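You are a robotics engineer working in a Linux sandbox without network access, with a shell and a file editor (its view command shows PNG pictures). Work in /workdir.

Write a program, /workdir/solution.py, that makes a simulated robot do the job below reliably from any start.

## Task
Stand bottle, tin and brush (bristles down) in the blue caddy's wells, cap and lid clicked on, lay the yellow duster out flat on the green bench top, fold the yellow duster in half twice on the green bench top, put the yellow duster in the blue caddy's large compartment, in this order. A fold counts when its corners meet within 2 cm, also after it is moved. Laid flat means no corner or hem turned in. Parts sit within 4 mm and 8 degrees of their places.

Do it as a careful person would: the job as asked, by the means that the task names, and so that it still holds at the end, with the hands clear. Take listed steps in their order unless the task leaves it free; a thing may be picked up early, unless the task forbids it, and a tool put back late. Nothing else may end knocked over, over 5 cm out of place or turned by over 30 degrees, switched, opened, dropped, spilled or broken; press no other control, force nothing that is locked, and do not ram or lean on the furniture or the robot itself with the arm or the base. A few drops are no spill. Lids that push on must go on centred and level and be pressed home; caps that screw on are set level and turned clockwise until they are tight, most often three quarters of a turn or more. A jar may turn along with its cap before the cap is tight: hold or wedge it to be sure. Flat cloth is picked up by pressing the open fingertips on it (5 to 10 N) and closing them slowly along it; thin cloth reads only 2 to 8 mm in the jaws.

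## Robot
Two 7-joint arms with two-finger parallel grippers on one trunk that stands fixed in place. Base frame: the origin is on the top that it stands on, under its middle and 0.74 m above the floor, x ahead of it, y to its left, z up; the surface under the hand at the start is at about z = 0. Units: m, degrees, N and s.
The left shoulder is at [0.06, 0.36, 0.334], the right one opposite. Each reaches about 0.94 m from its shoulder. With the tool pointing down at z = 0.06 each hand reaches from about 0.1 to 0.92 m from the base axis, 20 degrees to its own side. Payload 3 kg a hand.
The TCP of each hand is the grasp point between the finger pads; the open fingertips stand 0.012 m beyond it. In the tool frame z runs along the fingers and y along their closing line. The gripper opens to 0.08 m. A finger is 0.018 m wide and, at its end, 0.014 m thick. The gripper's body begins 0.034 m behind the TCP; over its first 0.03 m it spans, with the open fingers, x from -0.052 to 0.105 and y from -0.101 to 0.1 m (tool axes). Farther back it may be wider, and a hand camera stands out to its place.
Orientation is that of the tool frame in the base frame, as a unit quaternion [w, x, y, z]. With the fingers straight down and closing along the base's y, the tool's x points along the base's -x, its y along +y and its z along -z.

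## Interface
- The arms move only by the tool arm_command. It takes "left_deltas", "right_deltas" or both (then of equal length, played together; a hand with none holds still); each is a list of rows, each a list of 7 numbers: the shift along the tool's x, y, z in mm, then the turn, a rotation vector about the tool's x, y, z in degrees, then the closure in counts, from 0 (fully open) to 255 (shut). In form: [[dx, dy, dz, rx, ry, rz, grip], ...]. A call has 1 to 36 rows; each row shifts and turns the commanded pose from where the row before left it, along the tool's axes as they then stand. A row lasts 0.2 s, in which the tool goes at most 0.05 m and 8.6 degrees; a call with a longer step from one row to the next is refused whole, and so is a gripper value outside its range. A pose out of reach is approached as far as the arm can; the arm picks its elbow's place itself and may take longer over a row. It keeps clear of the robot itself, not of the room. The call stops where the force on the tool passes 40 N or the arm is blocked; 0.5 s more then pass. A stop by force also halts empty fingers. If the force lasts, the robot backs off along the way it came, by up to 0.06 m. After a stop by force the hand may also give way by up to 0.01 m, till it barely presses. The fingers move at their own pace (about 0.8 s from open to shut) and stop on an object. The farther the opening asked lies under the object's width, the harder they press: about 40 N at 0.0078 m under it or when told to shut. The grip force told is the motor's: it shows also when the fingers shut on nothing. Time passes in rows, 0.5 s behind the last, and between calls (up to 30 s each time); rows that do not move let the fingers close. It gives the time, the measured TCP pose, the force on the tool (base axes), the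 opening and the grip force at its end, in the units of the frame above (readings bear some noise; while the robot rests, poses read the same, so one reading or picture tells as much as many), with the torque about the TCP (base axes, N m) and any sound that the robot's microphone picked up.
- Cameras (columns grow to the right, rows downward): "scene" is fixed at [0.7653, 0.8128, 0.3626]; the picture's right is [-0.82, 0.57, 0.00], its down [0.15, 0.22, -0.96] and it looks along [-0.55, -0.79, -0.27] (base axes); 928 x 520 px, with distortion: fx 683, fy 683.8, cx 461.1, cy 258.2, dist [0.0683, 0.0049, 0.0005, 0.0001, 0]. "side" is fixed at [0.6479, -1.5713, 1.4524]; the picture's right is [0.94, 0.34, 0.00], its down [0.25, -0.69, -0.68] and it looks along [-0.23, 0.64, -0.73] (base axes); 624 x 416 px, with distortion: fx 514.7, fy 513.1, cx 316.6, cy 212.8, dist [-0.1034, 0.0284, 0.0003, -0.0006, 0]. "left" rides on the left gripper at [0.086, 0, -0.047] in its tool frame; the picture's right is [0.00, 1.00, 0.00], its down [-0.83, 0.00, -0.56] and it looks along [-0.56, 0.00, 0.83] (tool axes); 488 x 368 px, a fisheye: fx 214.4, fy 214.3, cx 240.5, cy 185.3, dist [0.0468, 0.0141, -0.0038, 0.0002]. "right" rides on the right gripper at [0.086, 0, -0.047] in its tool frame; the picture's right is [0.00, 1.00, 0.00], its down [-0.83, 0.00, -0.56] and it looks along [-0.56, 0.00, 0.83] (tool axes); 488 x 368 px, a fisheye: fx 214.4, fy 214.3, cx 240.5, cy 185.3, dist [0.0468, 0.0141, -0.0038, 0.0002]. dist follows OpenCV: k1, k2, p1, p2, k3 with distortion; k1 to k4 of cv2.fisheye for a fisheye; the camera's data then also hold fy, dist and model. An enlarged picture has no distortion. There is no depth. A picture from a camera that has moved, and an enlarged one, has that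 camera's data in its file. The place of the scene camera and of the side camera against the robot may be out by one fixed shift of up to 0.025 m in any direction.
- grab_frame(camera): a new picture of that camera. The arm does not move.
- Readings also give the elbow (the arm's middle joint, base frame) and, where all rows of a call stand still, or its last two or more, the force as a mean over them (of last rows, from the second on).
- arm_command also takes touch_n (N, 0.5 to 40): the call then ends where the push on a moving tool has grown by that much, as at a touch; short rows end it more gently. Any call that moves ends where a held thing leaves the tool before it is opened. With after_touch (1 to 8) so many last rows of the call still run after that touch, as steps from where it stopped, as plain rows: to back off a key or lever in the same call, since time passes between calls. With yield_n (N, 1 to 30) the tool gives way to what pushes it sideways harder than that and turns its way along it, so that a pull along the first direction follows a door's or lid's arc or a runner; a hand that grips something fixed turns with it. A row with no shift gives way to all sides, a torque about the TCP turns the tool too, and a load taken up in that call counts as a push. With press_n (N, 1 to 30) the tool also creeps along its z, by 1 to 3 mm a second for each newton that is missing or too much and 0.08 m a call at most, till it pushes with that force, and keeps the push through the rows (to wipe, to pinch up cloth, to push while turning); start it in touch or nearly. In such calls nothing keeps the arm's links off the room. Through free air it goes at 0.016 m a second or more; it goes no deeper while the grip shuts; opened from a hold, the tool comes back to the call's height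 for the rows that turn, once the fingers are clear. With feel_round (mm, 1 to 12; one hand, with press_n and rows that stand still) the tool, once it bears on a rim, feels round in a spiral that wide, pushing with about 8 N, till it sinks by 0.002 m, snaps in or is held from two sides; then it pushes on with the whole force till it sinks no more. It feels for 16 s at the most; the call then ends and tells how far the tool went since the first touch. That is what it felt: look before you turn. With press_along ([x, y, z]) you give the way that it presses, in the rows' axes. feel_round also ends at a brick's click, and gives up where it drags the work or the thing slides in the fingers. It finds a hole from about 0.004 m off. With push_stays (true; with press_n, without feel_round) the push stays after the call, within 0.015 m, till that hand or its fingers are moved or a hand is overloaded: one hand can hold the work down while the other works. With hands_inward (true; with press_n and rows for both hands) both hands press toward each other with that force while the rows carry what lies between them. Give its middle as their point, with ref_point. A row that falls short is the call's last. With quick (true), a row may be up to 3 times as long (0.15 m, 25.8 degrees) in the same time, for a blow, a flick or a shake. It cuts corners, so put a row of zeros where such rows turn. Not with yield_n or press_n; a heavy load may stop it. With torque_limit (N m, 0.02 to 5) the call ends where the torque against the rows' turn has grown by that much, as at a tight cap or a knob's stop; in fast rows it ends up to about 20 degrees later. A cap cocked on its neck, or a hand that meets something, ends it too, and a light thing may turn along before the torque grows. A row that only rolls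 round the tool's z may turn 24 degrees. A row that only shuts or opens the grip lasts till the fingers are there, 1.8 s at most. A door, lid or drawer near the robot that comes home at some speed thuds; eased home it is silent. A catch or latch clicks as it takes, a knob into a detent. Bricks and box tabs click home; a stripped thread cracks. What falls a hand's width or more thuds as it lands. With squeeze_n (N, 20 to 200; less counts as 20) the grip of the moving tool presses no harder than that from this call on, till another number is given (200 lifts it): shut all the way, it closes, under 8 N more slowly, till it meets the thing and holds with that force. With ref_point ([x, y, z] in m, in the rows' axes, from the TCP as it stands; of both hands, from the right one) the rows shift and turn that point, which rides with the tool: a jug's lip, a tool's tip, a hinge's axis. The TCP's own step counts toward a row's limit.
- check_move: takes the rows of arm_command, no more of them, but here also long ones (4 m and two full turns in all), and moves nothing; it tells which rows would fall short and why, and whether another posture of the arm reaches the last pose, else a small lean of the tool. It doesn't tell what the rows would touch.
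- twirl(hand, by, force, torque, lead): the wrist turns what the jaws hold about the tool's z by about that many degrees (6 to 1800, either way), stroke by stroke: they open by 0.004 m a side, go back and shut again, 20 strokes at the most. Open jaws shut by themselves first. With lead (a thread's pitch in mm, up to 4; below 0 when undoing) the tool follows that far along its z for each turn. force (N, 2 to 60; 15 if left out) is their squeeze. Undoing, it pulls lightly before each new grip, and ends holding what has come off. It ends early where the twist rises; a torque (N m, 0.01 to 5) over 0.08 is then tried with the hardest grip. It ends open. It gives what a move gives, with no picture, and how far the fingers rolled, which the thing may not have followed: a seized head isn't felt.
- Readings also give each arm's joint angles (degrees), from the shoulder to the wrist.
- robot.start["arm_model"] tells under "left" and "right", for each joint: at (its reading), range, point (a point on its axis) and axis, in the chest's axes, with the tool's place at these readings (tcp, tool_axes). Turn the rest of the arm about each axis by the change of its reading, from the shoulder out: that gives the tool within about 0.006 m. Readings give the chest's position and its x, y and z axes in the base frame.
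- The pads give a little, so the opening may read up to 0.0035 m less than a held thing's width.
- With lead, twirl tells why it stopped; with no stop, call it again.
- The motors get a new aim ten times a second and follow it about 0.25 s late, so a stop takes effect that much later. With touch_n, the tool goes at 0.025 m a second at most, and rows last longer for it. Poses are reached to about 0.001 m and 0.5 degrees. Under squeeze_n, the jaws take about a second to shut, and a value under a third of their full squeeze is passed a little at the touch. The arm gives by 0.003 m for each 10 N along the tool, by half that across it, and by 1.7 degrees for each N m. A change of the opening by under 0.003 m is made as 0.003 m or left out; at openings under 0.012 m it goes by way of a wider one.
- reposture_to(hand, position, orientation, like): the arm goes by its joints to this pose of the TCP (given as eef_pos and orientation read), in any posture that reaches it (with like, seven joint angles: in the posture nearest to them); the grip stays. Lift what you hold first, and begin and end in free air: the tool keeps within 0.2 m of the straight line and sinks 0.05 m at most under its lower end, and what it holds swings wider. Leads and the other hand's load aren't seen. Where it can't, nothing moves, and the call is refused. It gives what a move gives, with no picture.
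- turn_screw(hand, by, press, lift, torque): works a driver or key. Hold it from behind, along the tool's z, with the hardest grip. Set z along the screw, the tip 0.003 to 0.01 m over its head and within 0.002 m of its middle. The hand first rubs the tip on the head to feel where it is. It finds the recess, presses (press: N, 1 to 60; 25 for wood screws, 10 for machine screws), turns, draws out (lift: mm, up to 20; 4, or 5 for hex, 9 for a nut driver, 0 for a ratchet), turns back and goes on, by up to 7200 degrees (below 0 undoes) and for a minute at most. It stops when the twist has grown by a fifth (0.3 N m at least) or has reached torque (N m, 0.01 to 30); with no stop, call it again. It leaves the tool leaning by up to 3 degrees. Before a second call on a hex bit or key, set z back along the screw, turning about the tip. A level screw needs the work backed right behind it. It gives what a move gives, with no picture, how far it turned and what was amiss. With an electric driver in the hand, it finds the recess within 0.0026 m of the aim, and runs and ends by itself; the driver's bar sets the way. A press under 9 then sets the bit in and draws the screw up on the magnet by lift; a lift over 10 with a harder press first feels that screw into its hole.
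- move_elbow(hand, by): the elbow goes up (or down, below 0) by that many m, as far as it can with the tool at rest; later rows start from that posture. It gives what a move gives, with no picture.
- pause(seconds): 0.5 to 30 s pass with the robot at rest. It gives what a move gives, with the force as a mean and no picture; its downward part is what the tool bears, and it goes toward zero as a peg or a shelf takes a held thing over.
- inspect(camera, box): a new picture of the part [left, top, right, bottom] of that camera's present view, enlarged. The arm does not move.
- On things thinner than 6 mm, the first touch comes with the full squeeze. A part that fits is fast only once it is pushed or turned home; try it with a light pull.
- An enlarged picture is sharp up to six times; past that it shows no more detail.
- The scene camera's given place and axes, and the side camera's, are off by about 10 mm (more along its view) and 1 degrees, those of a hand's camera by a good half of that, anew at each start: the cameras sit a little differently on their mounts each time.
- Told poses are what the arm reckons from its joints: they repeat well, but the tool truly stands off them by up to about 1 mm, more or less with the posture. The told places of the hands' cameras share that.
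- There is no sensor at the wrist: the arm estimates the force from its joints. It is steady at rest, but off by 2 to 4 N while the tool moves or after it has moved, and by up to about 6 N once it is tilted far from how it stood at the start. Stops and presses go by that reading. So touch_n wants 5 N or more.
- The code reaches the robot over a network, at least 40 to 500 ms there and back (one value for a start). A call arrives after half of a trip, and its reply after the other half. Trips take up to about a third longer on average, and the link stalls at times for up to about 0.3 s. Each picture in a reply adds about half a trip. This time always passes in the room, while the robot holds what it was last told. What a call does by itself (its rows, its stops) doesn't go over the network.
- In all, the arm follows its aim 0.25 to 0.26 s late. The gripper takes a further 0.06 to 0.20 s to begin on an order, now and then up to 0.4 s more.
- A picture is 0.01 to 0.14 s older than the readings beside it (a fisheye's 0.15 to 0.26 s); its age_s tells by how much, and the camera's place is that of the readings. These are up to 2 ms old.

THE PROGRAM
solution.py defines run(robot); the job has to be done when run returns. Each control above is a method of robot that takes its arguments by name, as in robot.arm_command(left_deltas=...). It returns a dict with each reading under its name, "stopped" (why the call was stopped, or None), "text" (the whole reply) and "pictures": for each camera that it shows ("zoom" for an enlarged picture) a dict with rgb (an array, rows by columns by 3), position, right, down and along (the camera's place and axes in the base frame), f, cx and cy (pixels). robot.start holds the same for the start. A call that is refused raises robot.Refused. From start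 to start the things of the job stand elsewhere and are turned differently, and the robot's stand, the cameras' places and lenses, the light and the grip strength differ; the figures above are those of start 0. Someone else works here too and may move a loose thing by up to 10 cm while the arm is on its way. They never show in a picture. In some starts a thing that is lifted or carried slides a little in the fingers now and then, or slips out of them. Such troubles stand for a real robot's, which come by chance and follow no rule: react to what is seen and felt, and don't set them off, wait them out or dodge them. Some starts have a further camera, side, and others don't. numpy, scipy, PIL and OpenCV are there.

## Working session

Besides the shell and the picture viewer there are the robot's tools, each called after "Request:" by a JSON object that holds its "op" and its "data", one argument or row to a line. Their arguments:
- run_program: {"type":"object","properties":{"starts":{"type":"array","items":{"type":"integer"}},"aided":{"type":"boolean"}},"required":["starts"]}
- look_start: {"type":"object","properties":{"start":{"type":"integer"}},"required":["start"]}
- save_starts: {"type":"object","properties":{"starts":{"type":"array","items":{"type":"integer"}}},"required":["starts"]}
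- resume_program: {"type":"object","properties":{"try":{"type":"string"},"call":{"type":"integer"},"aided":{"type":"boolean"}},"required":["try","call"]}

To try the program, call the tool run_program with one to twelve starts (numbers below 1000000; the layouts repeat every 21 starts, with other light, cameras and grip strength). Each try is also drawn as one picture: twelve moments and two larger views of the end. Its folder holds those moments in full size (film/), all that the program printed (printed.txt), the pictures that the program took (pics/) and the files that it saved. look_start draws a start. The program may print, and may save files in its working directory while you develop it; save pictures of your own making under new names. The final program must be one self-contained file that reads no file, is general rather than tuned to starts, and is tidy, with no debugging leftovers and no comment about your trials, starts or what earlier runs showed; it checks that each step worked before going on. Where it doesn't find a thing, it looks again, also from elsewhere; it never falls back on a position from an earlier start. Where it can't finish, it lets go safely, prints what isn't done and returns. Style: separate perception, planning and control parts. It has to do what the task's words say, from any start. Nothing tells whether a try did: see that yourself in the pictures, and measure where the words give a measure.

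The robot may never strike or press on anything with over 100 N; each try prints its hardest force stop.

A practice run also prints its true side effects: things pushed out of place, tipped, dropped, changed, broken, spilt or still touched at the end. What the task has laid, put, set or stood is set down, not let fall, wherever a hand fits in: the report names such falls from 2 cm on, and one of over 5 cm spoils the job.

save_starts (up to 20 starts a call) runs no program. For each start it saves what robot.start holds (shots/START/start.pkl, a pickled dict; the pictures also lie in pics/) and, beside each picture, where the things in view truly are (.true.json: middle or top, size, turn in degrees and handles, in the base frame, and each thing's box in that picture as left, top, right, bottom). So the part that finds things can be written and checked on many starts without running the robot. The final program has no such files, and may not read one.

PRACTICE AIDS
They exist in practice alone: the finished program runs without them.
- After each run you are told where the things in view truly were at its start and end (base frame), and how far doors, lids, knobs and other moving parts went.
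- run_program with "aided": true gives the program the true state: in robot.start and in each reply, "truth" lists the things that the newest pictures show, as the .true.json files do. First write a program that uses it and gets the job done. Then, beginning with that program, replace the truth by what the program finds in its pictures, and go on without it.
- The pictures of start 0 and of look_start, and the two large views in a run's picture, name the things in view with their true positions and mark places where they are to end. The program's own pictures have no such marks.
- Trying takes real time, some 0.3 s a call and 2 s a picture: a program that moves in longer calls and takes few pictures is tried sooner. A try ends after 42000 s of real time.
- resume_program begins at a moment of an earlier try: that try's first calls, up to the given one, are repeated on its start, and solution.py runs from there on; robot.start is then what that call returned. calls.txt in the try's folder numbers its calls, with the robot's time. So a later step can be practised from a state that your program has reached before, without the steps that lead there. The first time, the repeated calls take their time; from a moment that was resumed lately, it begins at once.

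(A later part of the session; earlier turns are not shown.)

```bash
cd /workdir && cat src/b_see.py
```

```text
# ======================================================================================
# Perception
# ======================================================================================

class Picture:
    """A hand camera's picture and its place.  `mount` is the error of the told place:
    a shift and a rotation vector in the camera's own axes."""

    def __init__(self, data, mount, cast=(0.0, 0.0)):
        self.rgb = cv2.GaussianBlur(np.asarray(data['rgb'], np.float32), (0, 0), 0.9)
        self.told_origin = TO_BENCH @ data['position']
        self.told_axes = TO_BENCH @ np.column_stack([data['right'], data['down'], data['along']])
        self.focal = np.array([data['f'], data.get('fy', data['f'])])
        self.centre = np.array([data['cx'], data['cy']])
        self.bend = np.array([*data['dist'][::-1], 1.0]) if data.get('model') == 'fisheye' else None
        self.cast = np.array(cast)
        self.remount(mount)

    def remount(self, mount):
        self.origin = self.told_origin + self.told_axes @ mount[:3]
        self.axes = self.told_axes @ Rotation.from_rotvec(mount[3:]).as_matrix()

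    def project(self, points):
        local = (points - self.origin) @ self.axes
        flat, depth = local[..., :2], local[..., 2:]
        if self.bend is None:
            return self.centre + self.focal * flat / np.maximum(depth, 1e-4)
        angle = np.arctan2(length(flat)[..., None], depth)
        return self.centre + self.focal * unit(flat) * angle * np.polyval(self.bend, angle ** 2)

    def rays(self, pixels):
        flat = (pixels - self.centre) / self.focal
        if self.bend is None:
            return unit(np.column_stack([flat, np.ones(len(flat))])) @ self.axes.T
        angles = np.linspace(0, 1.5, 300)
        angle = np.interp(length(flat), angles * np.polyval(self.bend, angles ** 2), angles)
        return np.column_stack([unit(flat) * np.sin(angle)[:, None], np.cos(angle)]) @ self.axes.T

    def spot(self, pixels, z):
        """Where the rays of pixels meet a level plane."""
        rays = self.rays(pixels)
        return self.origin + rays * (z - self.origin[2]) / np.minimum(rays[:, 2:], -0.05)

    def pixel(self, point):
        """The size of a pixel at a point."""
        return length(point - self.origin) / self.focal[0]

    def shows(self, pixels):
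        return ((pixels > 2) & (pixels < np.array(self.rgb.shape[1::-1]) - 3)).all(axis=-1)

    def sample(self, pixels):
        pixels = np.clip(pixels, -9999, 9999).astype(np.float32)
        return cv2.remap(self.rgb, pixels[..., 0], pixels[..., 1], cv2.INTER_LINEAR)

    def top_view(self, area, z, cell):
        """The picture laid on a level plane: rows run along v, columns along u."""
        u, v = np.meshgrid(np.arange(area[0], area[1], cell), np.arange(area[2], area[3], cell))
        return self.sample(self.project(np.dstack([u, v, np.full_like(u, z)])))

    def mask(self, colour, rgb=None):
        rgb = self.rgb if rgb is None else rgb
        red, blue = np.moveaxis(tint(rgb) - self.cast, -1, 0)
        mask = COLOURS[colour](red, blue)
        if colour == 'cream':                # glare bleaches it
            mask |= (rgb[..., :2].min(axis=-1) > 240) & (rgb[..., 2] < rgb[..., 1] - 9)
        return mask.astype(np.uint8)


def tint(rgb):
    """Log of red and of blue over green, which shade hardly changes."""
    logs = np.log(rgb + 6.0)
    return logs[..., [0, 2]] - logs[..., [1]]


# Tints relative to that of the green bench top, which takes the camera's colour cast out.
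COLOURS = {
    'green': lambda red, blue: (np.abs(red) < 0.15) & (np.abs(blue) < 0.12),
    'blue': lambda red, blue: (blue > 0.28) & (red < 0.2),
    'teal': lambda red, blue: (blue - red > 0.13) & (blue > 0.07) & (blue < 0.31) & (blue - red > 1.6 * blue - 0.15),
    'red': lambda red, blue: (red > 0.55) & (blue > 0.0),
    'wood': lambda red, blue: (red > 0.38) & (red < 0.8) & (blue > -0.38) & (blue < -0.05),
    'cream': lambda red, blue: (red > 0.26) & (red < 0.43) & (blue > -0.09) & (blue < 0.055),
    'yellow': lambda red, blue: (red > 0.28) & (red < 0.75) & (blue < -0.22),
}


def bench_tint(picture):
    """The commonest greenish tint on the bench top."""
    tints = tint(picture.top_view(BENCH, 0.0, 0.005)).reshape(-1, 2)
    return np.median(tints[(tints[:, 0] < -0.1) & (tints[:, 1] < 0.0)], axis=0)


def blobs(mask, smallest):
    mask = cv2.morphologyEx(mask, cv2.MORPH_OPEN, np.ones((3, 3), np.uint8))
    contours, _ = cv2.findContours(mask, cv2.RETR_EXTERNAL, cv2.CHAIN_APPROX_NONE)
    contours = sorted(contours, key=cv2.contourArea, reverse=True)
    return [c[:, 0].astype(float) for c in contours if cv2.contourArea(c) >= smallest]


def solve(residuals, start, tolerance, rounds=3):
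    """Gauss-Newton least squares that discounts residuals beyond the tolerance."""
    values = np.array(start, float)
    for _ in range(rounds):
        now = residuals(values)
        slopes = np.column_stack([residuals(values + step) - now for step in 1e-5 * np.eye(len(values))]) / 1e-5
        weights = 1 / np.sqrt(1 + (now / tolerance) ** 2)
        values -= np.linalg.lstsq(slopes * weights[:, None], now * weights, rcond=1e-6)[0]
    return values


# ---- the caddy, which also serves to calibrate the camera's mount

def caddy_edges():
    """Points on the caddy's edges, their level outward normals, and whether they are on a well."""
    def box(half, count):
        ends = corners(*half, 0.0)
        share = np.linspace(0.12, 0.88, count)[:, None]
        sides = [(a, b) for a, b in zip(ends, np.roll(ends, -1, axis=0))]
        return (np.vstack([a + share * (b - a) for a, b in sides]),
                np.repeat([unit(a + b) for a, b in sides], count, axis=0))

    def circle(radius):
        return ring(radius, 0.0, 48), ring(1.0, 0.0, 48)

    rims = [(box(CADDY_HALF, 24), (0, 0, 0.0228), 1, False)]
    for name, outer, inner, z in (('bottle', circle(0.0240), circle(0.0175), 0.0261),
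                                  ('tin', circle(0.0299), circle(0.0246), 0.0179)):
        rims += [(outer, (*PARTS[name].well, z), 1, True), (inner, (*PARTS[name].well, z), -1, True)]
    rims.append((box((0.0356, 0.0116), 8), (*PARTS['brush'].well, 0.0183), -1, True))
    return (np.vstack([points + middle for (points, _), middle, _, _ in rims]),
            np.vstack([side * normals for (_, normals), _, side, _ in rims]),
            np.concatenate([np.full(len(points), well) for (points, _), _, _, well in rims]))


CADDY_POINTS, CADDY_NORMALS, CADDY_ON_WELL = caddy_edges()


def find_caddy(picture):
    """The caddy's rough place, from its blue outline and the dark wells at one end."""
    cell = 0.002
    for outline in blobs(picture.mask('blue', picture.top_view(BENCH, CADDY_RIM, cell)), 0.03 / cell ** 2):
        middle, size, angle = cv2.minAreaRect((outline * cell + BENCH[::2]).astype(np.float32))
        if np.abs(np.sort(size) / 2 - CADDY_HALF).max() < 0.018:
            yaw = angle if size[0] < size[1] else angle + 90
            places = [Place(*middle, 0.0, wrap(yaw + flip)) for flip in (0, 180)]
            return min(places, key=lambda place: picture.mask('blue', picture.sample(
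                picture.project(place.carry(CADDY_POINTS[CADDY_ON_WELL]))[None])).sum())
    return None


def match_caddy(picture, place, reach):
    """Looks for each caddy edge within reach of where it should be.  Returns the function
    that gives, for any place of the caddy, how far the edges that were found lie from it."""
    points, normals = place.carry(CADDY_POINTS), CADDY_NORMALS @ place.axes.T
    pixels = picture.project(points)
    along = unit(picture.project(points + 1e-4 * np.cross(normals, UP)) - pixels)
    across = along @ [[0, -1], [1, 0]]
    scale = ((picture.project(points + 1e-4 * normals) - pixels) * across).sum(axis=1) / 1e-4
    across, scale = across * np.sign(scale)[:, None], np.abs(scale)

    facing = (unit(picture.origin - points) * normals).sum(axis=1)
    to_green, to_blue, to_dark = (0, 0.7, -0.7), (-0.4, 0, 0.9), (-0.58, -0.58, -0.58)
    change = np.where(CADDY_ON_WELL[:, None], np.where(facing[:, None] < 0, to_blue, to_dark), to_green)
    share = np.linspace(-1, 1, 61)
    lines = pixels[:, None] + across[:, None] * (np.maximum(reach * scale, 2.5)[:, None] * share)[..., None]
    rise = sum(picture.sample(lines + (side * along + 0.7 * across)[:, None])
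               - picture.sample(lines + (side * along - 0.7 * across)[:, None]) for side in (-1.5, 0, 1.5)) / 3
    strength = (rise * change[:, None]).sum(axis=2)
    best = np.argmax(strength * np.exp(-0.5 * share ** 2), axis=1)
    rows = np.arange(len(best))
    found = ((strength[rows, best] > 2.5) & (np.abs(share[best]) < 0.95) & picture.shows(lines).all(axis=1)
             & ((facing < -0.1) | ((facing > 0.1) & CADDY_ON_WELL)))
    if reach > 0.004:
        found &= ~CADDY_ON_WELL
    edges, across = lines[rows, best][found], across[found]
    metres = picture.pixel(points[found])
    return lambda at: ((picture.project(at.carry(CADDY_POINTS[found])) - edges) * across).sum(axis=1) * metres


def calibrate(pictures, caddy):
    """Fits the camera's mount and the caddy's place to pictures from several sides."""
    values = np.array([0, 0, 0, 0, 0, 0, caddy.u, caddy.v, caddy.yaw])

    def apply(fit):
        for picture in pictures:
            picture.remount(fit[:6])
        return Place(fit[6], fit[7], 0.0, fit[8])

    for reach in (0.02, 0.01, 0.005, 0.002, 0.0015, 0.001):
        matches = [match_caddy(picture, apply(values), reach) for picture in pictures]

        def residuals(fit):
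            place = apply(fit)
            return np.concatenate([match(place) for match in matches] + [0.02 * fit[:3], 0.02 * fit[3:6]])
        values = solve(residuals, values, 0.3 * reach)
    return values[:6], apply(values), np.median(np.abs(residuals(values)))


def track_caddy(picture, caddy):
    """The caddy's place as this picture shows it, or None if it isn't about where it was."""
    best, most = None, 50
    for reaches in ((0.003, 0.002, 0.001), (0.015, 0.007, 0.003, 0.002, 0.001)):
        values = np.array(caddy[:4])
        for reach in reaches:
            match = match_caddy(picture, Place(*values), reach)
            values = solve(lambda fit: np.r_[match(Place(*fit)), 10 * fit[2], 0.0005 * (fit[3] - caddy.yaw)],
                           values, 0.15 * reach)
        place = Place(values[0], values[1], 0.0, values[3])
        misses = np.abs(match(place))
        hits = (misses < max(0.0003, 0.5 * picture.pixel(place.point))).sum()
        if hits > max(most, 0.55 * len(misses)):
            best, most = place, hits
    return best


# ---- the parts

Sighting = namedtuple('Sighting', 'place misfit')
DIRECTIONS = heading(np.arange(0, 360, 5))


def patch_misfit(picture, outline, name):
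    """Returns the function that gives, for any place of a part, how far each point of a blob's outline
    lies outside the part's coloured patch, and by how much the patch is wider than the blob."""
    rays = picture.rays(outline[::len(outline) // 60 + 1])
    sight = unit(rays.mean(axis=0))
    side = unit(np.cross(sight, picture.axes[:, 0]))
    frame = np.column_stack([side, np.cross(sight, side), sight])

    def spread(vectors):
        local = vectors @ frame
        return (local[:, :2] / local[:, 2:]) @ DIRECTIONS

    seen = spread(rays) + 1 / picture.focal[0]

    def misfit(place):
        patch = place.carry(PARTS[name].patch) - picture.origin
        extents, distance = spread(patch), length(patch.mean(axis=0))
        outside = (seen - extents.max(axis=0)).max(axis=1)
        wider = np.ptp(extents, axis=0) - np.ptp(seen, axis=0)
        if name == 'bottle':
            for end, outward in zip(np.split(np.arange(len(patch)), 2), (-1, 1)):
                if outward * patch[end[0]] @ place.axes[:, 2] < 0:
                    outside = np.maximum(outside, -(seen - extents[end].max(axis=0)).max(axis=1))
            facing = ((PARTS[name].patch * [1, 1, 0]) @ place.axes.T * patch).sum(axis=1) < 0
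            wider = np.ptp(extents[facing if facing.any() else slice(None)], axis=0) - np.ptp(seen, axis=0)
            wider -= np.clip(wider, 0, 0.004 / distance)
        return outside * distance, wider * distance

    return misfit


def fit_part(picture, outline, name, posture):
    """Fits a part, resting as `posture` says, to a blob: its place on the bench and its turn."""
    middle = posture.carry(PARTS[name].patch).mean(axis=0)
    if name == 'bottle':
        axis = posture.axes[:, 2]
        middle -= 0.012 * unit(np.cross(axis, np.cross(picture.rays(outline).mean(axis=0), axis)))
    spot = picture.spot(outline, middle[2]).mean(axis=0)
    place = posture._replace(u=posture.u + spot[0] - middle[0], v=posture.v + spot[1] - middle[1])
    free = ('u', 'v') if name != 'brush' and posture.upright else ('u', 'v', 'yaw')
    misfit = patch_misfit(picture, outline, name)
    values = [getattr(place, key) for key in free]
    for tolerance in (0.004, 0.0005):
        values = solve(lambda fit: misfit(place._replace(**dict(zip(free, fit))))[0], values, tolerance)
    place = place._replace(**dict(zip(free, values)))
    outside, wider = misfit(place)
    return Sighting(place, np.abs(outside).mean() + np.abs(wider).mean() / 4)


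def floor_under(picture, name, place, caddy):
    """The height of what a part rests on: the caddy's floor, the bare bench, or else the board."""
    if in_caddy(place.point, caddy):
        return CADDY_FLOOR
    hull = place.carry(PARTS[name].hull)
    foot = hull[hull[:, 2] < hull[:, 2].min() + 0.012]
    around = (foot + 0.006 * unit((foot - foot.mean(axis=0)) * [1, 1, 0])) * [1, 1, 0]
    outline = cv2.convexHull(picture.project(hull).astype(np.float32))
    pixels = [pixel for pixel in picture.project(around) if cv2.pointPolygonTest(outline, tuple(pixel), False) < 0]
    green = picture.mask('green', picture.sample(np.array([pixels]))).mean() if pixels else 1.0
    return 0.0 if green > 0.4 or in_caddy(place.point, caddy, 0.1) else BOARD_TOP


def explain_blob(picture, outline, name, caddy):
    """The likeliest way for a part to show as this blob: standing, in or on its well, or lying."""
    part, turns = PARTS[name], (0, 60, 120)

    def rest(posture):
        place = fit_part(picture, outline, name, posture).place
        floor = floor_under(picture, name, place, caddy)
        return fit_part(picture, outline, name, place._replace(z=posture.z + floor))

    fits = [rest(Place(0, 0, 0, yaw)) for yaw in (turns if name == 'brush' else turns[:1])]
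    if length(fits[0].place.point - seat_of(name, caddy).point) < 0.15:
        fits += [fit_part(picture, outline, name, Place(0, 0, z, caddy.yaw)) for z in (part.seat, part.mouth)]
    best = min(fits, key=lambda fit: fit.misfit)
    if name != 'lid' and best.misfit > 0.0003 + 0.5 * picture.pixel(best.place.point):
        on_side = dict(roll=90) if name == 'brush' else dict(tilt=90)
        lying = min((rest(Place(0, 0, part.width / 2, yaw, **on_side)) for yaw in turns), key=lambda fit: fit.misfit)
        return lying if 1.5 * lying.misfit < best.misfit else best
    return best


def see_parts(picture, names, caddy):
    """The places of those of the named parts that a picture shows."""
    seen = []
    for colour in {PARTS[name].colour for name in names}:
        rivals = [name for name in PARTS if PARTS[name].colour == colour]
        for outline in blobs(picture.mask(colour), 25):
            spot = picture.spot(outline, 0.03).mean(axis=0)
            pixel = picture.pixel(spot)
            size = 2 * cv2.minEnclosingCircle(outline.astype(np.float32))[1] * pixel
            if on_bench(spot) and 0.018 < size < 0.11 and picture.shows(outline).all():
                fits = {name: explain_blob(picture, outline, name, caddy) for name in rivals}
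                name = min(fits, key=lambda name: fits[name].misfit)
                if name in names and fits[name].misfit < 0.0012 + 0.6 * pixel:
                    seen.append((fits[name].misfit, name, fits[name].place))
    return {name: place for _, name, place in sorted(seen, reverse=True)}


# ---- the duster

Tip = namedtuple('Tip', 'point legs angle')             # legs: the outline's directions away from it
Quad = namedtuple('Quad', 'corners sides dent')         # dent: how far the outline strays from the sides


def duster_outline(picture, z):
    """The outline of the largest yellow blob on the bench, taken to lie at a height:
    anticlockwise, with a point to each millimetre."""
    for outline in blobs(picture.mask('yellow'), 150):
        points = picture.spot(outline, z)[::-1, :2]
        if on_bench(points.mean(axis=0)):
            points = (points + np.roll(points, 1, axis=0) + np.roll(points, -1, axis=0)) / 3
            points = points if cv2.contourArea(points.astype(np.float32), True) > 0 else points[::-1]
            way = np.cumsum(length(points - np.roll(points, 1, axis=0)))
            return np.column_stack([np.interp(np.arange(0, way[-1], 0.001), way, x, period=way[-1]) for x in points.T])
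    return None


def middle_of(outline):
    moments = cv2.moments((1000 * outline).astype(np.float32))
    return np.array([moments['m10'], moments['m01']]) / moments['m00'] / 1000


def find_tips(outline):
    """The outline's sharp outward corners."""
    def ahead(steps):
        return np.roll(outline, -steps, axis=0)

    legs = np.stack([unit(ahead(23) - ahead(6)), unit(ahead(-23) - ahead(-6))], axis=1)
    chords = unit(ahead(10) - outline), unit(ahead(-10) - outline)
    sharpness = np.where((left_of(chords[0]) * chords[1]).sum(axis=1) > 0, (chords[0] * chords[1]).sum(axis=1), -1)
    peaks = sharpness >= np.max([np.roll(sharpness, steps) for steps in range(-15, 16)], axis=0)
    angles = np.degrees(np.arccos(np.clip((legs[:, 0] * legs[:, 1]).sum(axis=1), -1, 1)))
    return [Tip(outline[i], legs[i], angles[i]) for i in np.flatnonzero(peaks & (sharpness > -0.65) & (angles < 112))]


def fit_quad(outline):
    """The outline's four outermost corners, anticlockwise from that toward -u and -v."""
    box = cv2.boxPoints(cv2.minAreaRect((1000 * outline).astype(np.float32)))
    along, across = unit(box[1] - box[0]), unit(box[2] - box[1])
    diagonals = np.array([-along - across, along - across, along + across, across - along])
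    ends = outline[np.argmax(outline @ diagonals.T, axis=0)]
    ends = np.roll(ends, -np.argmin(ends.sum(axis=1)), axis=0)
    frame = (1000 * ends).astype(np.float32)
    dent = max(abs(cv2.pointPolygonTest(frame, tuple(1000 * point), True)) for point in outline[::3]) / 1000
    return Quad(ends, length(np.roll(ends, -1, axis=0) - ends), dent)


def side_toward(quad, way):
    """The ends, anticlockwise, of the side that faces a bearing."""
    first = np.argmax(unit(np.roll(quad.corners, -1, axis=0) - quad.corners) @ left_of(heading(way)))
    return quad.corners[first], quad.corners[(first + 1) % 4]


def crossing(outline, point, inward):
    """Where a line through a point enters the outline, and where it leaves it."""
    depths = (outline - point)[np.abs((outline - point) @ left_of(inward)) < 0.01] @ inward
    return point + depths.min() * inward, point + depths.max() * inward


def duster_is_gone(picture, outline):
    """Whether bare bench now shows where the duster's border lay."""
    border = outline + 0.008 * left_of(unit(np.roll(outline, -5, axis=0) - np.roll(outline, 5, axis=0)))
    pixels = picture.project(np.column_stack([border, np.zeros(len(border))]))
    colours = picture.sample(pixels[picture.shows(pixels)][None]) if picture.shows(pixels).any() else None
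    return colours is not None and picture.mask('green', colours).sum() > 0.4 * picture.mask('yellow', colours).sum()
```

```bash
cd /workdir && cat src/c_plan.py
```

```text
# ======================================================================================
# Planning
# ======================================================================================

def underside(x, y, z, step=0.006):
    """Points that fill a level rectangle."""
    xs, ys = (np.linspace(*span, int((span[1] - span[0]) / step) + 2) for span in (x, y))
    return np.array([(a, b, z) for a in xs for b in ys])


HAND_BODY = np.vstack([underside((-0.026, 0.026), (-0.101, 0.101), -0.036),
                       underside((-0.033, 0.033), (-0.101, 0.101), -0.075, 0.02),
                       underside((-0.052, -0.026), (-0.02, 0.02), -0.034),
                       underside((-0.052, -0.05), (-0.02, 0.02), -0.07),
                       underside((0.072, 0.105), (-0.014, 0.014), -0.036),
                       underside((-0.05, 0.05), (-0.05, 0.05), -0.13, 0.025)])
FINGER = np.vstack([underside((-0.009, 0.009), (0.0, 0.014), 0.012), underside((-0.011, 0.011), (0.014, 0.026), -0.02)])


def hand_points(pose):
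    finger = FINGER + [0, pose.gap / 2, 0]
    return pose.point + np.vstack([HAND_BODY, finger, finger * [1, -1, 1]]) @ pose.axes.T


class Relief:
    """A height map of the things on the bench, each grown sideways by a margin."""
    CELL = 0.002
    CORNER = np.array([BENCH[0] - 0.2, BENCH[2] - 0.2])

    def __init__(self, solids, margin):
        self.heights = np.zeros((600, 800), np.float32)
        levels = [(z, points[points[:, 2] > z - 0.002]) for points in solids for z in np.unique(points[:, 2].round(3))]
        for z, points in sorted(levels, key=lambda level: level[0]):
            outline = cv2.convexHull(self.cells(points).astype(np.int32))
            cv2.fillConvexPoly(self.heights, outline, float(z))
            cv2.polylines(self.heights, [outline], True, float(z), int(2 * margin / self.CELL) + 1)

    def cells(self, points):
        return np.clip(np.round((points[:, :2] - self.CORNER) / self.CELL).astype(int), 0, (799, 599))

    def room(self, points):
        """By how much points could sink before one of them meets something."""
        column, row = self.cells(points).T
        return (points[:, 2] - self.heights[row, column]).min()


class Scene:
    """What was last seen on the bench."""

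    def __init__(self, shoulders):
        self.shoulders, self.shoulder = shoulders, shoulders['right']
        self.columns = [(point[:2], 0.07) for point in shoulders.values()] + [(np.zeros(2), 0.05)]
        self.caddy, self.duster, self.parts = None, None, {}

    def relief(self, margin, without=None):
        solids = [place.carry(PARTS[name].hull) for name, place in self.parts.items() if name != without]
        solids += [self.caddy.carry(corners(*CADDY_HALF, CADDY_RIM))]
        solids += [] if self.duster is None else [self.duster]
        return Relief(solids, margin)

    def camera_is_clear(self, pose):
        """Whether the hand's camera keeps off the arms' bases and the post between them."""
        camera = (pose.point + pose.axes @ (0.09, 0, -0.05))[:2]
        return all(length(camera - middle) > radius + 0.02 for middle, radius in self.columns)

    def crowding(self, point, hand):
        """By how much a hand is too near to the robot's own parts, or to the bench's edge."""
        gaps = [length(hand[::4, :2] - middle).min() - radius - 0.015 for middle, radius in self.columns]
        gaps += [length((point - self.shoulder)[:2]) - 0.31, 0.0 if on_bench(point, 0.05) else -0.05]
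        return -sum(min(gap, 0.0) for gap in gaps)

    def easy_yaw(self, point):
        """The middle of the right hand's range of yaw at a point."""
        return wrap(bearing(point - self.shoulder), 60) + 45


Hold = namedtuple('Hold', 'shift axes')     # a held part's frame in the hand's


def hold_of(pose, place):
    return Hold((place.point - pose.point) @ pose.axes, pose.axes.T @ place.axes)


def held_points(name, hold, pose):
    return pose.point + (hold.shift + PARTS[name].hull @ hold.axes.T) @ pose.axes.T


def grasps(name, scene):
    """Poses that take a standing part without touching its neighbours, the easiest first."""
    part, place = PARTS[name], scene.parts[name]
    relief, easy = scene.relief(0.003, name), scene.easy_yaw(place.point)
    yaws = [easy + turn_by for turn_by in (0, -25, 25, -55, 55, -85, 85, -115, -150)]
    if name == 'brush':
        yaws = sorted((wrap(place.yaw + flip, easy) for flip in (0, 180)), key=lambda yaw: abs(yaw - easy))
    for yaw in yaws:
        for pitch in (-15, -21, 0):
            pose = Pose(place.u, place.v, place.z + part.grip, yaw, pitch, 0, part.width + 0.016)
            if relief.room(hand_points(pose)) > 0.0 and scene.camera_is_clear(pose):
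                yield pose


def settings(name, scene, grasp, target):
    """Poses that stand a part, taken at `grasp`, at a target; those with the least turning first."""
    part, easy = PARTS[name], scene.easy_yaw(target.point)
    if name == 'brush':
        yaws = [wrap(grasp.yaw - scene.parts[name].yaw + target.yaw + flip, easy) for flip in (0, 180)]
    else:
        yaws = [grasp.yaw] + [wrap(target.yaw + yaw, easy) for yaw in range(0, 360, 15)]
    poses = [grasp.but(u=target.u, v=target.v, z=target.z + part.grip, yaw=yaw, gap=part.width + 0.012)
             for yaw in yaws if abs(yaw - easy) < 140]
    relief = scene.relief(0.006, name)
    return sorted(poses, key=lambda pose: abs(pose.yaw - grasp.yaw)
                  - 1e5 * min(0.0, relief.room(hand_points(pose)[:len(HAND_BODY)]) - 0.009))


def carry_route(name, scene, hold, start, end):
    """The route that carries a part lowest over the bench while the arm keeps well off the robot."""
    relief = scene.relief(0.012, name)
    side = np.cross(UP, unit((end.point - start.point) * [1, 1, 0]))
    share = np.linspace(0, 1, int(length(end.point - start.point) / 0.03) + 4)
    swerves = np.linspace(-0.18, 0.18, 25)
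    bends = 6 * (swerves[:, None] - swerves) ** 2 + (np.abs(swerves[:, None] - swerves) > 0.035)
    totals, stations, choices = np.where(np.abs(swerves) < 1e-6, 0.0, 1e3), [], []
    for done in share:
        pose = start.but(u=0.0, v=0.0, z=0.0, yaw=np.interp(done, (0.2, 0.95), (start.yaw, end.yaw)), gap=0.0)
        hand = hand_points(pose.but(gap=PARTS[name].width))
        load = np.vstack([hand, held_points(name, hold, pose)])
        points = (start.point + done * (end.point - start.point) + np.outer(swerves, side)) * [1, 1, 0]
        needs = np.array([0.014 - relief.room(load + point) for point in points])
        costs = needs + [4 * scene.crowding(point, hand + point) for point in points]
        stations.append([pose.but(u=u, v=v, z=z) for (u, v, _), z in zip(points, needs)])
        choices.append((totals + bends).argmin(axis=1))
        totals = costs + ((totals + bends).min(axis=1) if done else totals)
    lane, route = len(swerves) // 2, []
    for station, choice in zip(stations[::-1], choices[::-1]):
        route.insert(0, station[lane])
        lane = choice[lane]
    needs = np.array([pose.z for pose in route])
    needs[[0, -1]] = np.maximum(needs[[0, -1]], (start.z, end.z))
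    apart = np.abs(np.arange(len(needs))[:, None] - np.arange(len(needs)))
    heights = (needs - 0.015 * np.maximum(apart - 1, 0)).max(axis=1)
    return [pose.but(z=z) for pose, z in zip(route, heights)] + [end.but(gap=0.0)]


def free_spots(scene, near, name):
    """Bare spots of the bench with room for the hand all round, the nearest first."""
    relief = scene.relief(0.004, name)
    spots = [np.array([u, v, 0.0]) for u in np.arange(0.1, 0.8, 0.03) for v in np.arange(-0.05, 0.38, 0.03)]
    free = [spot for spot in spots if length((spot - scene.shoulder)[:2]) > 0.33
            and relief.room(spot + lathe((0.02, 0.001), (0.06, 0.001), (0.09, 0.03), (0.125, 0.03))) > 0]
    return sorted(free, key=lambda spot: length(spot - near))


# ---- the duster

# A way to lay held cloth down.  end: where the hands' middle ends;  way: the bearing that they lead it along
# profile: from the hang on, how far short of the end they are, and how high;  lean: how far the fingers point back
Lay = namedtuple('Lay', 'end way profile lean')

WHOLE = ((0.29, 0.33), (0.28, 0.285), (0.235, 0.225), (0.10, 0.08), (0.037, 0.025), (0.0, 0.0165))
HALVED = ((0.19, 0.175), (0.18, 0.14), (0.13, 0.105), (0.03, 0.035), (0.0, 0.027))
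QUARTERED = ((0.17, 0.17), (0.16, 0.13), (0.11, 0.09), (0.03, 0.046), (0.0, 0.040))
OVER_WALL = ((0.17, 0.185), (0.15, 0.15), (0.10, 0.125), (0.02, 0.055), (0.0, 0.044))
Lays = namedtuple('Lays', 'spot spreads first_fold second_fold stowing')
TOWARD_LEFT = heading(135)


def plan_lays(caddy):
    """Where the duster is laid at each step: on clear bench beside the caddy, in both hands' reach."""
    spot = np.array([np.clip(caddy.carry(corners(*CADDY_HALF, 0))[:, 0].min() - 0.19, 0.24, 0.32), 0.26])
    inside = caddy.carry([COMPARTMENT[0] + 0.062, COMPARTMENT[1] - 0.002, 0])[:2]
    return Lays(spot, (Lay(spot + (0, 0.135), 90, WHOLE, 0), Lay(spot - (0, 0.13), -90, WHOLE, 0)),
                Lay(spot + (0, 0.125), 90, HALVED, 25), Lay(spot + (0.03, 0.07), 45, QUARTERED, 35),
                Lay(inside, caddy.yaw, OVER_WALL, 38))


def tip_drop(pitch):
    """How far the fingertips reach below the grasp point."""
    return 0.012 * np.cos(np.radians(pitch)) + 0.009 * abs(np.sin(np.radians(pitch)))


def wrist_bend(pose, shoulder):
    """About how far the wrist is bent at a pose on the bench.  A straight wrist misreads forces."""
    away, lean = (pose.point - shoulder)[:2], np.degrees(pose.axes[:2, 2])
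    return np.hypot(max(112 * (length(away) - 0.35) - 1.4 * lean @ unit(away), 0), lean @ left_of(unit(away)))


def hands_are_clear(poses):
    return len(poses) < 2 or cKDTree(hand_points(poses['left'])).query(hand_points(poses['right']))[0].min() > 0.010


def share_out(scene, *poses, hands=('right', 'left')):
    """Gives each pose to the hand on its side, leaning so that the wrists are bent and the hands
    keep apart, with the fingertips just off the cloth.  None if the hands would meet."""
    leans = []
    for hand, pose in zip(hands, sorted(poses, key=lambda pose: pose.point[:2] @ TOWARD_LEFT)):
        yaw = wrap(pose.yaw, 135 if hand == 'right' else -45)
        options = [pose.but(z=pose.z + tip_drop(pitch), yaw=yaw, pitch=pitch) for pitch in (0, 5, -5, 10, -10, 15, -15)]
        leans.append([(abs(option.pitch - 1) + 4 * max(0, 15 - wrist_bend(option, scene.shoulders[hand])), option)
                      for option in options])
    choices = sorted(product(*leans), key=lambda choice: sum(cost for cost, _ in choice))
    return next(filter(hands_are_clear, (dict(zip(hands, [pose for _, pose in choice])) for choice in choices)), None)


def pinch_at(point, facing, gap, z=0.004):
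    """A pinch whose jaws close across the direction that the back of the hand faces."""
    return Pose(point[0], point[1], z, bearing(facing), 0.0, 0.0, gap)


def tip_pinch(tip, toward, inset):
    """A square corner is taken by the hem that leads toward the other hand, a narrow tip across its width."""
    if tip.angle < 75:
        inward = unit(tip.legs.sum(axis=0))
        return pinch_at(tip.point + 0.015 * inward, inward, 0.06)
    hem, other = sorted(tip.legs, key=lambda leg: -leg @ toward)
    hem = unit(toward) if inset > 0.02 else hem
    inward = left_of(hem) * np.sign(left_of(hem) @ other)
    return pinch_at(tip.point + inset * hem + 0.012 * inward, hem, 0.05)


def spreading_grips(scene, outline):
    """Pinches to hang the duster from, each with the spacing for the hang: first the two ends of a
    straight hem, then two tips that stick out of the heap, and last any one part that sticks out."""
    middle, options = middle_of(outline), []
    for a, b in combinations(find_tips(outline), 2):
        span = b.point - a.point
        in_line = min((a.legs @ unit(span)).max(), -(b.legs @ unit(span)).min()) > 0.95
        flaw = abs(a.angle - 90) + abs(b.angle - 90)
        if in_line and flaw < 30 and 0.85 < length(span) / DUSTER_SIDE < 1.05:
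            options.append((flaw + 0.4 * abs(wrap(bearing(span), 0, 180)), a, b, 0.04, None))
        elif 0.1 < length(span) < 1.05 * DUSTER_SIDE:
            cost = sum(500 - 1000 * length(tip.point - middle) + 2 * max(0, tip.angle - 92) for tip in (a, b))
            options.append((cost, a, b, 0.013, 0.25))
    for _, a, b, inset, spacing in sorted(options, key=lambda option: option[0]):
        grips = share_out(scene, tip_pinch(a, b.point - a.point, inset), tip_pinch(b, a.point - b.point, inset))
        if grips:
            yield grips, spacing
    for point in (outline[np.argmax(length(outline - middle))], outline[np.argmax(outline[:, 0])]):
        inward = unit(middle - point)
        yield share_out(scene, pinch_at(point + 0.02 * inward, inward, 0.06)), 0.0


def is_spread(quad):
    """Whether the duster lies open, though a hem may stand up or a corner be turned in."""
    return quad.sides.min() > 0.88 * DUSTER_SIDE and quad.dent < 0.03


def is_flat(quad):
    return quad.sides.min() > 0.967 * DUSTER_SIDE and quad.dent < 0.007


def skew(quad):
    """By how much the first diagonal is longer than the second."""
    return length(quad.corners[2] - quad.corners[0]) - length(quad.corners[3] - quad.corners[1])


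def corner_strokes(scene, quad, strokes):
    """For each hand, where its shut fingertips rest on one of the given corners, and that corner's stroke."""
    plan = {}
    for corner, stroke in strokes.items():
        outward = unit(quad.corners[corner] - quad.corners[corner - 2])
        hand, facing = ('left', (1, 0)) if outward[0] < 0 else ('right', (-1, 0))
        tip = pinch_at(quad.corners[corner] - 0.035 * outward, facing, 0.0)
        plan[hand] = share_out(scene, tip, hands=[hand])[hand], stroke
    return plan


def smoothing_strokes(scene, quad, way):
    """Strokes that draw the duster away from the hem that it was led by, so that this hem lies down."""
    trailing = np.argsort(quad.corners @ heading(way))[:2]
    return corner_strokes(scene, quad, {corner: -0.035 * heading(way) for corner in trailing})


def squaring_strokes(scene, quad):
    """Strokes that stretch the shorter diagonal."""
    stretch = 0.001 + 0.45 * abs(skew(quad))
    return corner_strokes(scene, quad, {corner: stretch * unit(quad.corners[corner] - quad.corners[corner - 2])
                                        for corner in ((1, 3) if skew(quad) > 0 else (0, 2))})


def crease_grips(scene, quad, way):
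    """Pinches at the middles of two opposite hems, which hang the duster folded in half.  The half that
    is laid underneath takes the longer way round the fold, so they are shifted toward the other half."""
    a, b = (np.mean(side_toward(quad, way + side), axis=0) - 0.0045 * heading(way) for side in (-90, 90))
    along = unit(b - a)
    return share_out(scene, pinch_at(a + 0.021 * along, along, 0.04), pinch_at(b - 0.021 * along, -along, 0.04))


def strip_grips(scene, outline, hems, shift):
    """Pinches that halve the once folded duster, square to the side where its hems lie.  The half that
    is laid underneath takes the longer way round the fold, so they are shifted toward the other half."""
    along = unit(hems[1] - hems[0])
    inward = left_of(along)
    spread = (outline - hems[0])[(outline - hems[0]) @ inward < 0.025] @ along
    near, far = crossing(outline, hems[0] + ((spread.min() + spread.max()) / 2 - shift) * along, inward)
    return share_out(scene, pinch_at(near + 0.017 * inward, inward, 0.066, 0.005),
                     pinch_at(far - 0.014 * inward, -inward, 0.066, 0.005))


def bundle_grip(scene, outline, crease):
    """A pinch whose one finger rests on the twice folded duster while the other stands beside its crease."""
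    along = unit(crease[1] - crease[0])
    edge, _ = crossing(outline, crease[0] + 0.06 * along, left_of(along))
    return share_out(scene, pinch_at(edge + 0.012 * left_of(along), along, 0.05, 0.009))


def laying_paths(scene, held, spacing, lay):
    """The hands' paths up to the hang, and from there down to where the cloth lies."""
    across = wrap(lay.way + 90, 135, 180)
    points = np.array([held[hand].point[:2] for hand in held])
    span = held['left'].point - held['right'].point if len(held) == 2 else np.zeros(2)
    before = np.array([*points.mean(axis=0), wrap(bearing(span), 135), length(span[:2])])
    after = np.array([*(lay.end - lay.profile[0][0] * heading(lay.way)), across,
                      before[3] + 0.003 if spacing is None else spacing])
    up, down = {}, {}
    for hand, pose in held.items():
        side, yaw = (0.5, across - 180) if hand == 'left' else (-0.5, across)
        pitch, roll = pose.pitch, lay.lean * np.sin(np.radians(lay.way - yaw))
        if lay.profile is WHOLE:
            last = pinch_at(lay.end + side * after[3] * heading(across), heading(yaw), 0.0)
            pitch = share_out(scene, last, hands=[hand])[hand].pitch
        up[hand] = [pose.but(z=0.06)]
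        for done in (0.25, 0.5, 0.75, 1.0):
            u, v, angle, apart = before + done * (after - before)
            up[hand].append(Pose(*(np.array([u, v]) + side * apart * heading(angle)),
                                 np.interp(done, (0, 0.5), (0.06, lay.profile[0][1])), pose.yaw + done * (yaw - pose.yaw),
                                 *[np.interp(done, (0.25, 1), ends) for ends in ((pose.pitch, pitch), (0, roll))], 0.0))
        down[hand] = [up[hand][-1].shifted(*(lay.profile[0][0] - short) * heading(lay.way)).but(z=z)
                      for short, z in lay.profile[1:]]
    return up, down
```

```bash
cd /workdir && cat src/e_job.py src/f_fold.py
```

```text
# ======================================================================================
# The job
# ======================================================================================

class Stuck(Exception):
    """A step that can't be finished."""


class Station:
    """The robot at its bench: finds things and keeps track of them."""
    PARKED = Pose(-0.125, 0.75, 0.293, 0, 5), (45, -40, -70, 135, -45, 70, -45)
    LOOKOUTS = ((0.40, 0.20, 0.42, 100), (0.12, 0.20, 0.36, 150), (0.62, 0.10, 0.42, 60), (0.50, -0.10, 0.42, 20))

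    def __init__(self, robot):
        self.arms = Arms(robot)
        self.eye = Eye(robot, self.arms)
        self.scene = Scene({hand: self.arms.shoulder(hand) for hand in HANDS})

    @property
    def here(self):
        return self.arms.pose('right')

    def go(self, path, pace=BRISK, **options):
        return self.arms.move({'right': path}, pace, **options)

    def rise(self, z=0.16):
        return self.here.z > z - 0.01 or self.go(self.here.but(z=z), FAST)

    def travel(self, pose):
        """Takes the empty right hand to a pose in free air."""
        self.rise()
        path = [pose.but(z=max(pose.z, 0.16)), pose]
        return self.go(path, FAST, rest=1) or (self.arms.swing_out('right', path[0]) and self.go(pose, rest=1))

    def stage(self, point, anew=False):
        """Puts the hand short of a point, in an easy posture and with the point in the camera's view."""
        yaw = self.scene.easy_yaw(point)
        u, v = point[:2] - (0.12 if point[0] < 0.15 else 0.0) * heading(yaw)
        self.rise()
        if anew or length(self.here.point[:2] - (u, v)) > 0.2:
            self.arms.swing_out('right', Pose(u, max(v, 0.2) if u < 0.15 else v, 0.17, yaw, -15), 35)

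    def lookouts(self):
        for lookout in self.LOOKOUTS:
            if self.travel(self.eye.over(*lookout)):
                yield self.eye.look()

    def get_ready(self):
        """Clears the left arm away, finds the caddy and calibrates the hand's camera on it."""
        self.arms.swing('left', *self.PARKED)
        for overview in self.lookouts():
            self.eye.cast = overview.cast = bench_tint(overview)
            caddy = find_caddy(overview)
            if caddy is None:
                continue
            well, pictures = seat_of('tin', caddy).point + 0.016 * UP, [overview]
            for turn_by in (-90, 0, 90):
                self.travel(Pose(well[0], well[1], 0.16, self.scene.easy_yaw(well) + turn_by, -8))
                pictures += [self.eye.look(), self.eye.zoom(well, 0.11)]
            self.eye.mount, self.scene.caddy, misfit = calibrate(pictures, caddy)
            if misfit < 0.0005:
                self.scene.parts = see_parts(overview, PARTS, self.scene.caddy)
                self.note_heap(overview)
                return
        raise Stuck('the caddy was not found')

    def note_heap(self, picture):
        outline = duster_outline(picture, 0.01)
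        if outline is not None:
            middle = middle_of(outline)
            self.scene.duster = np.vstack([np.insert(middle + share * (outline - middle), 2, z, axis=1)
                                           for share, z in ((1.0, 0.03), (0.7, 0.07))])

    def update_caddy(self, picture):
        """Follows the caddy in a picture; False if it is no longer about where it was."""
        caddy = track_caddy(picture, self.scene.caddy)
        if caddy is None:
            rough = find_caddy(picture)
            caddy = rough and track_caddy(picture, rough)
        if caddy is not None:
            for name, place in self.scene.parts.items():
                if in_caddy(place.point, self.scene.caddy):
                    point = caddy.carry((place.point - self.scene.caddy.point) @ self.scene.caddy.axes)
                    self.scene.parts[name] = Place(*point, place.yaw + caddy.yaw - self.scene.caddy.yaw, *place[4:])
            self.scene.caddy = caddy
        return caddy is not None

    def see(self, name, picture):
        """Notes a part's place from a picture; False if it doesn't show."""
        seen = see_parts(picture, [name], self.scene.caddy)
        self.scene.parts.update(seen)
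        return bool(seen)

    def search(self, name):
        """Looks for a part, first from where the hand is and then all over the bench."""
        if self.see(name, self.eye.look()):
            return
        for picture in self.lookouts():
            self.update_caddy(picture)
            if self.see(name, picture):
                return
        raise Stuck(f'the {name} was not found')


class Packer:
    """Stands the parts in the caddy and clicks the cap and the lid on."""

    def __init__(self, station):
        self.station, self.arms, self.eye, self.scene = station, station.arms, station.eye, station.scene
        self.go = station.go

    def pack(self, name):
        for _ in range(6):
            if name not in self.scene.parts:
                self.station.search(name)
            grasp = self.approach(name)
            if grasp and self.pick(name, grasp) and self.seat(name, grasp) and self.is_seated(name):
                return
        raise Stuck(f'the {name} could not be put in its place')

    def hover(self, name, grasp):
        top = self.scene.parts[name].carry(PARTS[name].hull)[:, 2].max()
        return grasp.but(z=top + 0.045)

    def approach(self, name):
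        """Brings the hand over a part and sights it from there.  Returns the grasp, or None."""
        for attempt in range(3):
            self.station.stage(self.scene.parts[name].point, anew=attempt == 1)
            self.station.see(name, self.eye.look())
            grasp = next((grasp for grasp in islice(grasps(name, self.scene), 6 * (attempt + 1)) if self.arms.can_move(
                {'right': [grasp.but(z=0.15), self.hover(name, grasp), grasp]})), None)
            if grasp is None:
                continue
            hover = self.hover(name, grasp)
            self.go([hover.but(z=max(hover.z + 0.02, 0.12)), hover], rest=1)
            if not self.station.see(name, self.eye.zoom(grasp.point - 0.01 * UP, 0.07)):
                break
            place = self.scene.parts[name]
            if place.upright and length((place.point - grasp.point)[:2]) < 0.02:
                yaw = wrap(place.yaw, grasp.yaw, 180) if name == 'brush' else grasp.yaw
                return grasp.but(u=place.u, v=place.v, z=place.z + PARTS[name].grip, yaw=yaw)
        del self.scene.parts[name]
        self.station.rise()
        return None

    def holds(self, name):
        return -0.005 < self.arms.gap('right') - PARTS[name].width < 0.003

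    def pick(self, name, grasp):
        shut = grasp.but(gap=0.0)
        if (self.go([grasp.but(z=self.station.here.z), grasp], STEADY)
                and self.go([shut, shut.shifted(dz=0.012)], STEADY) and self.holds(name)):
            return True
        return self.let_go(name)

    def let_go(self, name, lost=True):
        """Opens the jaws and lifts the hand clear."""
        here = self.station.here.but(gap=min(0.08, PARTS[name].width + 0.012))
        self.go([here, here.but(z=max(here.z + 0.06, 0.16))], rest=1)
        if lost:
            self.scene.parts.pop(name, None)
        return False

    def carry(self, name, grasp, target, height):
        """Carries the held part until its foot is at a height over a target.  Returns the pose that sets it there."""
        hold = hold_of(grasp, self.scene.parts[name])
        options = settings(name, self.scene, grasp, target)[:3]
        for lift in (0.0, 0.04, 0.1):
            for setting in options:
                above = setting.shifted(dz=height - target.z)
                route = carry_route(name, self.scene, hold, self.station.here, above)
                route = [pose.shifted(dz=lift) for pose in route[:-1]] + route[-1:]
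                if self.arms.can_move({'right': route + [setting]}):
                    return setting if self.go(route, STEADY, rest=1) and self.holds(name) else None
        return None

    def seat(self, name, grasp):
        """Carries the held part to its seat, puts it in and lets go."""
        part = PARTS[name]
        setting = self.carry(name, grasp, seat_of(name, self.scene.caddy), part.mouth + 0.022)
        for nudge in (0.0, 0.0025, -0.0025):
            if setting is None or not self.holds(name):
                return self.let_go(name)
            before = seat_of(name, self.scene.caddy)
            self.station.update_caddy(self.eye.look())
            seat = seat_of(name, self.scene.caddy)
            setting = setting.but(u=seat.u, v=seat.v, yaw=setting.yaw + seat.yaw - before.yaw, gap=0.0)
            aim = setting.shifted(*nudge * heading(setting.yaw))
            self.arms.sounds = ''
            self.go([aim.but(z=self.station.here.z), aim.shifted(dz=part.mouth - part.seat + 0.008)], STEADY)
            self.go(aim.shifted(dz=-0.004), SLOW, touch_n=8)
            if part.host:
                for force in (15, 28):
                    if 'snap' not in self.arms.sounds and self.station.here.z < aim.z + 0.014:
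                        self.arms.press('right', force, 5)
            if self.station.here.z < aim.z + 0.009:
                self.scene.parts[name] = seat
                self.let_go(name, lost=False)
                return True
            self.go(aim.shifted(dz=part.mouth - part.seat + 0.022), rest=1)
        return self.put_by(name, grasp)

    def put_by(self, name, grasp):
        """Stands the held part on the bare bench, to be taken afresh."""
        spot = free_spots(self.scene, self.station.here.point, name)[0]
        setting = self.carry(name, grasp, Place(*spot, self.scene.caddy.yaw), 0.012)
        if setting:
            self.go(setting.but(gap=0.0).shifted(dz=-0.004), SLOW, touch_n=6)
        return self.let_go(name)

    def is_seated(self, name):
        self.station.update_caddy(self.eye.look())
        seat = seat_of(name, self.scene.caddy)
        del self.scene.parts[name]
        if not (self.station.see(name, self.eye.zoom(seat.point + 0.03 * UP, 0.07))
                or self.station.see(name, self.eye.look())):
            return False
        return self.scene.parts[name].upright and length(self.scene.parts[name].point - seat.point) < 0.004


class Folder:
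    """Lays the duster out, folds it twice and puts it in the caddy."""
    ASIDE = Pose(0.10, 0.54, 0.22, -35)

    def __init__(self, station):
        self.station, self.arms, self.eye, self.scene = station, station.arms, station.eye, station.scene
        self.lays = plan_lays(self.scene.caddy)
        self.outline = None

    # ---- looking

    def stand_back(self, near):
        """Takes the left hand aside and the right hand's camera over a point, with both elbows up."""
        poses = {'left': self.ASIDE, 'right': self.eye.over(*near, 0.40, min(135, self.scene.easy_yaw(np.append(near, 0))))}
        paths = {}
        for hand, pose in poses.items():
            here = self.arms.pose(hand)
            paths[hand] = [here if here.z > 0.1 else here.shifted(*-0.03 * heading(here.yaw)).but(z=0.12), pose]
        arrived = self.arms.move(paths, FAST, rest=2)
        for hand, pose in poses.items():
            if not (arrived and self.arms.elbow_is_up(hand)):
                self.arms.swing_out(hand, pose, 10)

    def look(self, z=0.002, near=None):
        """Sights the duster from above.  Returns the four sides that fit it best."""
        near = self.lays.spot if near is None else near
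        for attempt in range(3):
            self.stand_back(near)
            pictures = chain([self.eye.look()], self.station.lookouts())
            self.outline = next((outline for outline in (duster_outline(picture, z) for picture in pictures)
                                 if outline is not None), None)
            if self.outline is None:
                break
            middle = middle_of(self.outline)
            if length(middle - near) < 0.10 or attempt == 2:
                radius = length(self.outline - middle).max() + 0.015
                close = duster_outline(self.eye.zoom(np.append(middle, z), radius), z)
                self.outline = self.outline if close is None else close
                return fit_quad(self.outline)
            near = middle
        raise Stuck('the duster was not found')

    # ---- the moves that the steps are made of

    def approach(self, grips):
        """The hands' paths to just above their grips, each coming from its own side."""
        return {hand: [grip.shifted(*-0.05 * heading(grip.yaw)).but(z=0.14), grip.but(z=0.06)]
                for hand, grip in grips.items()}

    def reach(self, grips):
        """Brings the hands over their grips; False if they can't get there or the duster has moved."""
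        return (self.arms.move(self.approach(grips), FAST, rest=1)
                and not duster_is_gone(self.eye.look(), self.outline))

    def take(self, grips, force=7):
        return self.arms.move(grips, GENTLE) and self.arms.pinch(list(grips), force)

    def let_go(self, hands):
        """Opens the jaws a little and draws the hands back along their fingers."""
        poses = {hand: self.arms.pose(hand).but(gap=0.034) for hand in hands}
        self.arms.move({hand: [pose, pose.shifted(*-0.045 * pose.axes[:, 2])] for hand, pose in poses.items()}, GENTLE)
        return False

    def lay_down(self, hands, spacing, lay):
        """Hangs the held cloth, lays it along the bench and lets go.  False if it slipped on the way."""
        up, down = laying_paths(self.scene, {hand: self.arms.pose(hand) for hand in hands}, spacing, lay)
        rising, sinking = (BRISK, STEADY) if lay.profile is WHOLE else (STEADY, GENTLE)
        whole = self.arms.move(up, rising, rest=2) and self.arms.move(down, sinking)
        if not whole:
            self.set_down(hands)
        whole = whole and self.arms.hold_cloth(hands)
        self.let_go(hands)
        return whole

    def set_down(self, hands):
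        """Lowers whatever the hands still hold, drawing it out across the middle of the work space."""
        poses = {hand: self.arms.pose(hand) for hand in hands}
        middle, spot = np.mean([pose.point for pose in poses.values()], axis=0), self.lays.spot
        shift = spot + (0, min(0.4 * middle[2], 0.12) * np.sign(spot[1] - middle[1])) - middle[:2]
        self.arms.move({hand: pose.shifted(*shift).but(z=0.03) for hand, pose in poses.items()}, STEADY)

    def slide(self, strokes):
        """Presses shut fingertips on the cloth and shifts each by its stroke."""
        paths = self.approach({hand: tip for hand, (tip, _) in strokes.items()})
        if self.arms.move(paths, FAST, rest=1):
            for hand, (tip, stroke) in strokes.items():
                drawn = [tip.shifted(*share * stroke, -0.0042) for share in (0, 0, 0.25, 0.5, 0.75, 1, 1)]
                paths[hand] = [tip.shifted(dz=0.003), *drawn, drawn[-1].but(z=0.04)]
            self.arms.move(paths, STEADY)

    # ---- the steps

    def spread(self, lay):
        """Hangs the duster by two corners and lays it down."""
        for grips, spacing in spreading_grips(self.scene, self.outline):
            if self.arms.can_move({hand: path + [grips[hand]] for hand, path in self.approach(grips).items()}):
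                if self.reach(grips) and self.take(grips):
                    return self.lay_down(list(grips), spacing, lay)
                return self.let_go(list(grips))
        return False

    def lay_out(self):
        """Spreads the duster till it lies flat and square.  Returns its sides."""
        spreads, strokes = 0, 0
        for _ in range(16):
            quad = self.look()
            if is_flat(quad) and (abs(skew(quad)) < 0.007 or strokes > 3):
                return quad
            if is_flat(quad):
                self.slide(squaring_strokes(self.scene, quad))
            elif is_spread(quad) and spreads > 1 and strokes == 0:
                self.slide(smoothing_strokes(self.scene, quad, self.lays.spreads[(spreads - 1) % 2].way))
            else:
                spreads += self.spread(self.lays.spreads[spreads % 2])
                strokes = -1
            strokes += 1
        raise Stuck('the duster could not be laid flat')

    def fold_once(self, quad):
        grips = crease_grips(self.scene, quad, self.lays.first_fold.way)
        if self.reach(grips) and self.take(grips):
            return self.lay_down(HANDS, None, self.lays.first_fold)
        return self.let_go(HANDS)

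    def fold_again(self, quad):
        """The pinch at the first crease comes first and is lifted, so that both layers rise into the other."""
        grips = crease_grips(self.scene, quad, 0, (0.017, 0.021), 0.07, 0.005)
        if (self.reach(grips) and self.take({'left': grips['left']}, 10)
                and self.arms.move({'left': self.arms.pose('left').shifted(dz=0.02)}, GENTLE)
                and self.take({'right': grips['right']}, 10)):
            return self.lay_down(HANDS, None, self.lays.second_fold)
        return self.let_go(HANDS)

    def shift_bundle(self, quad, lay):
        grips = bundle_grip(self.scene, quad)
        if self.reach(grips) and self.take(grips):
            return self.lay_down(['right'], 0.0, lay)
        return self.let_go(['right'])
```

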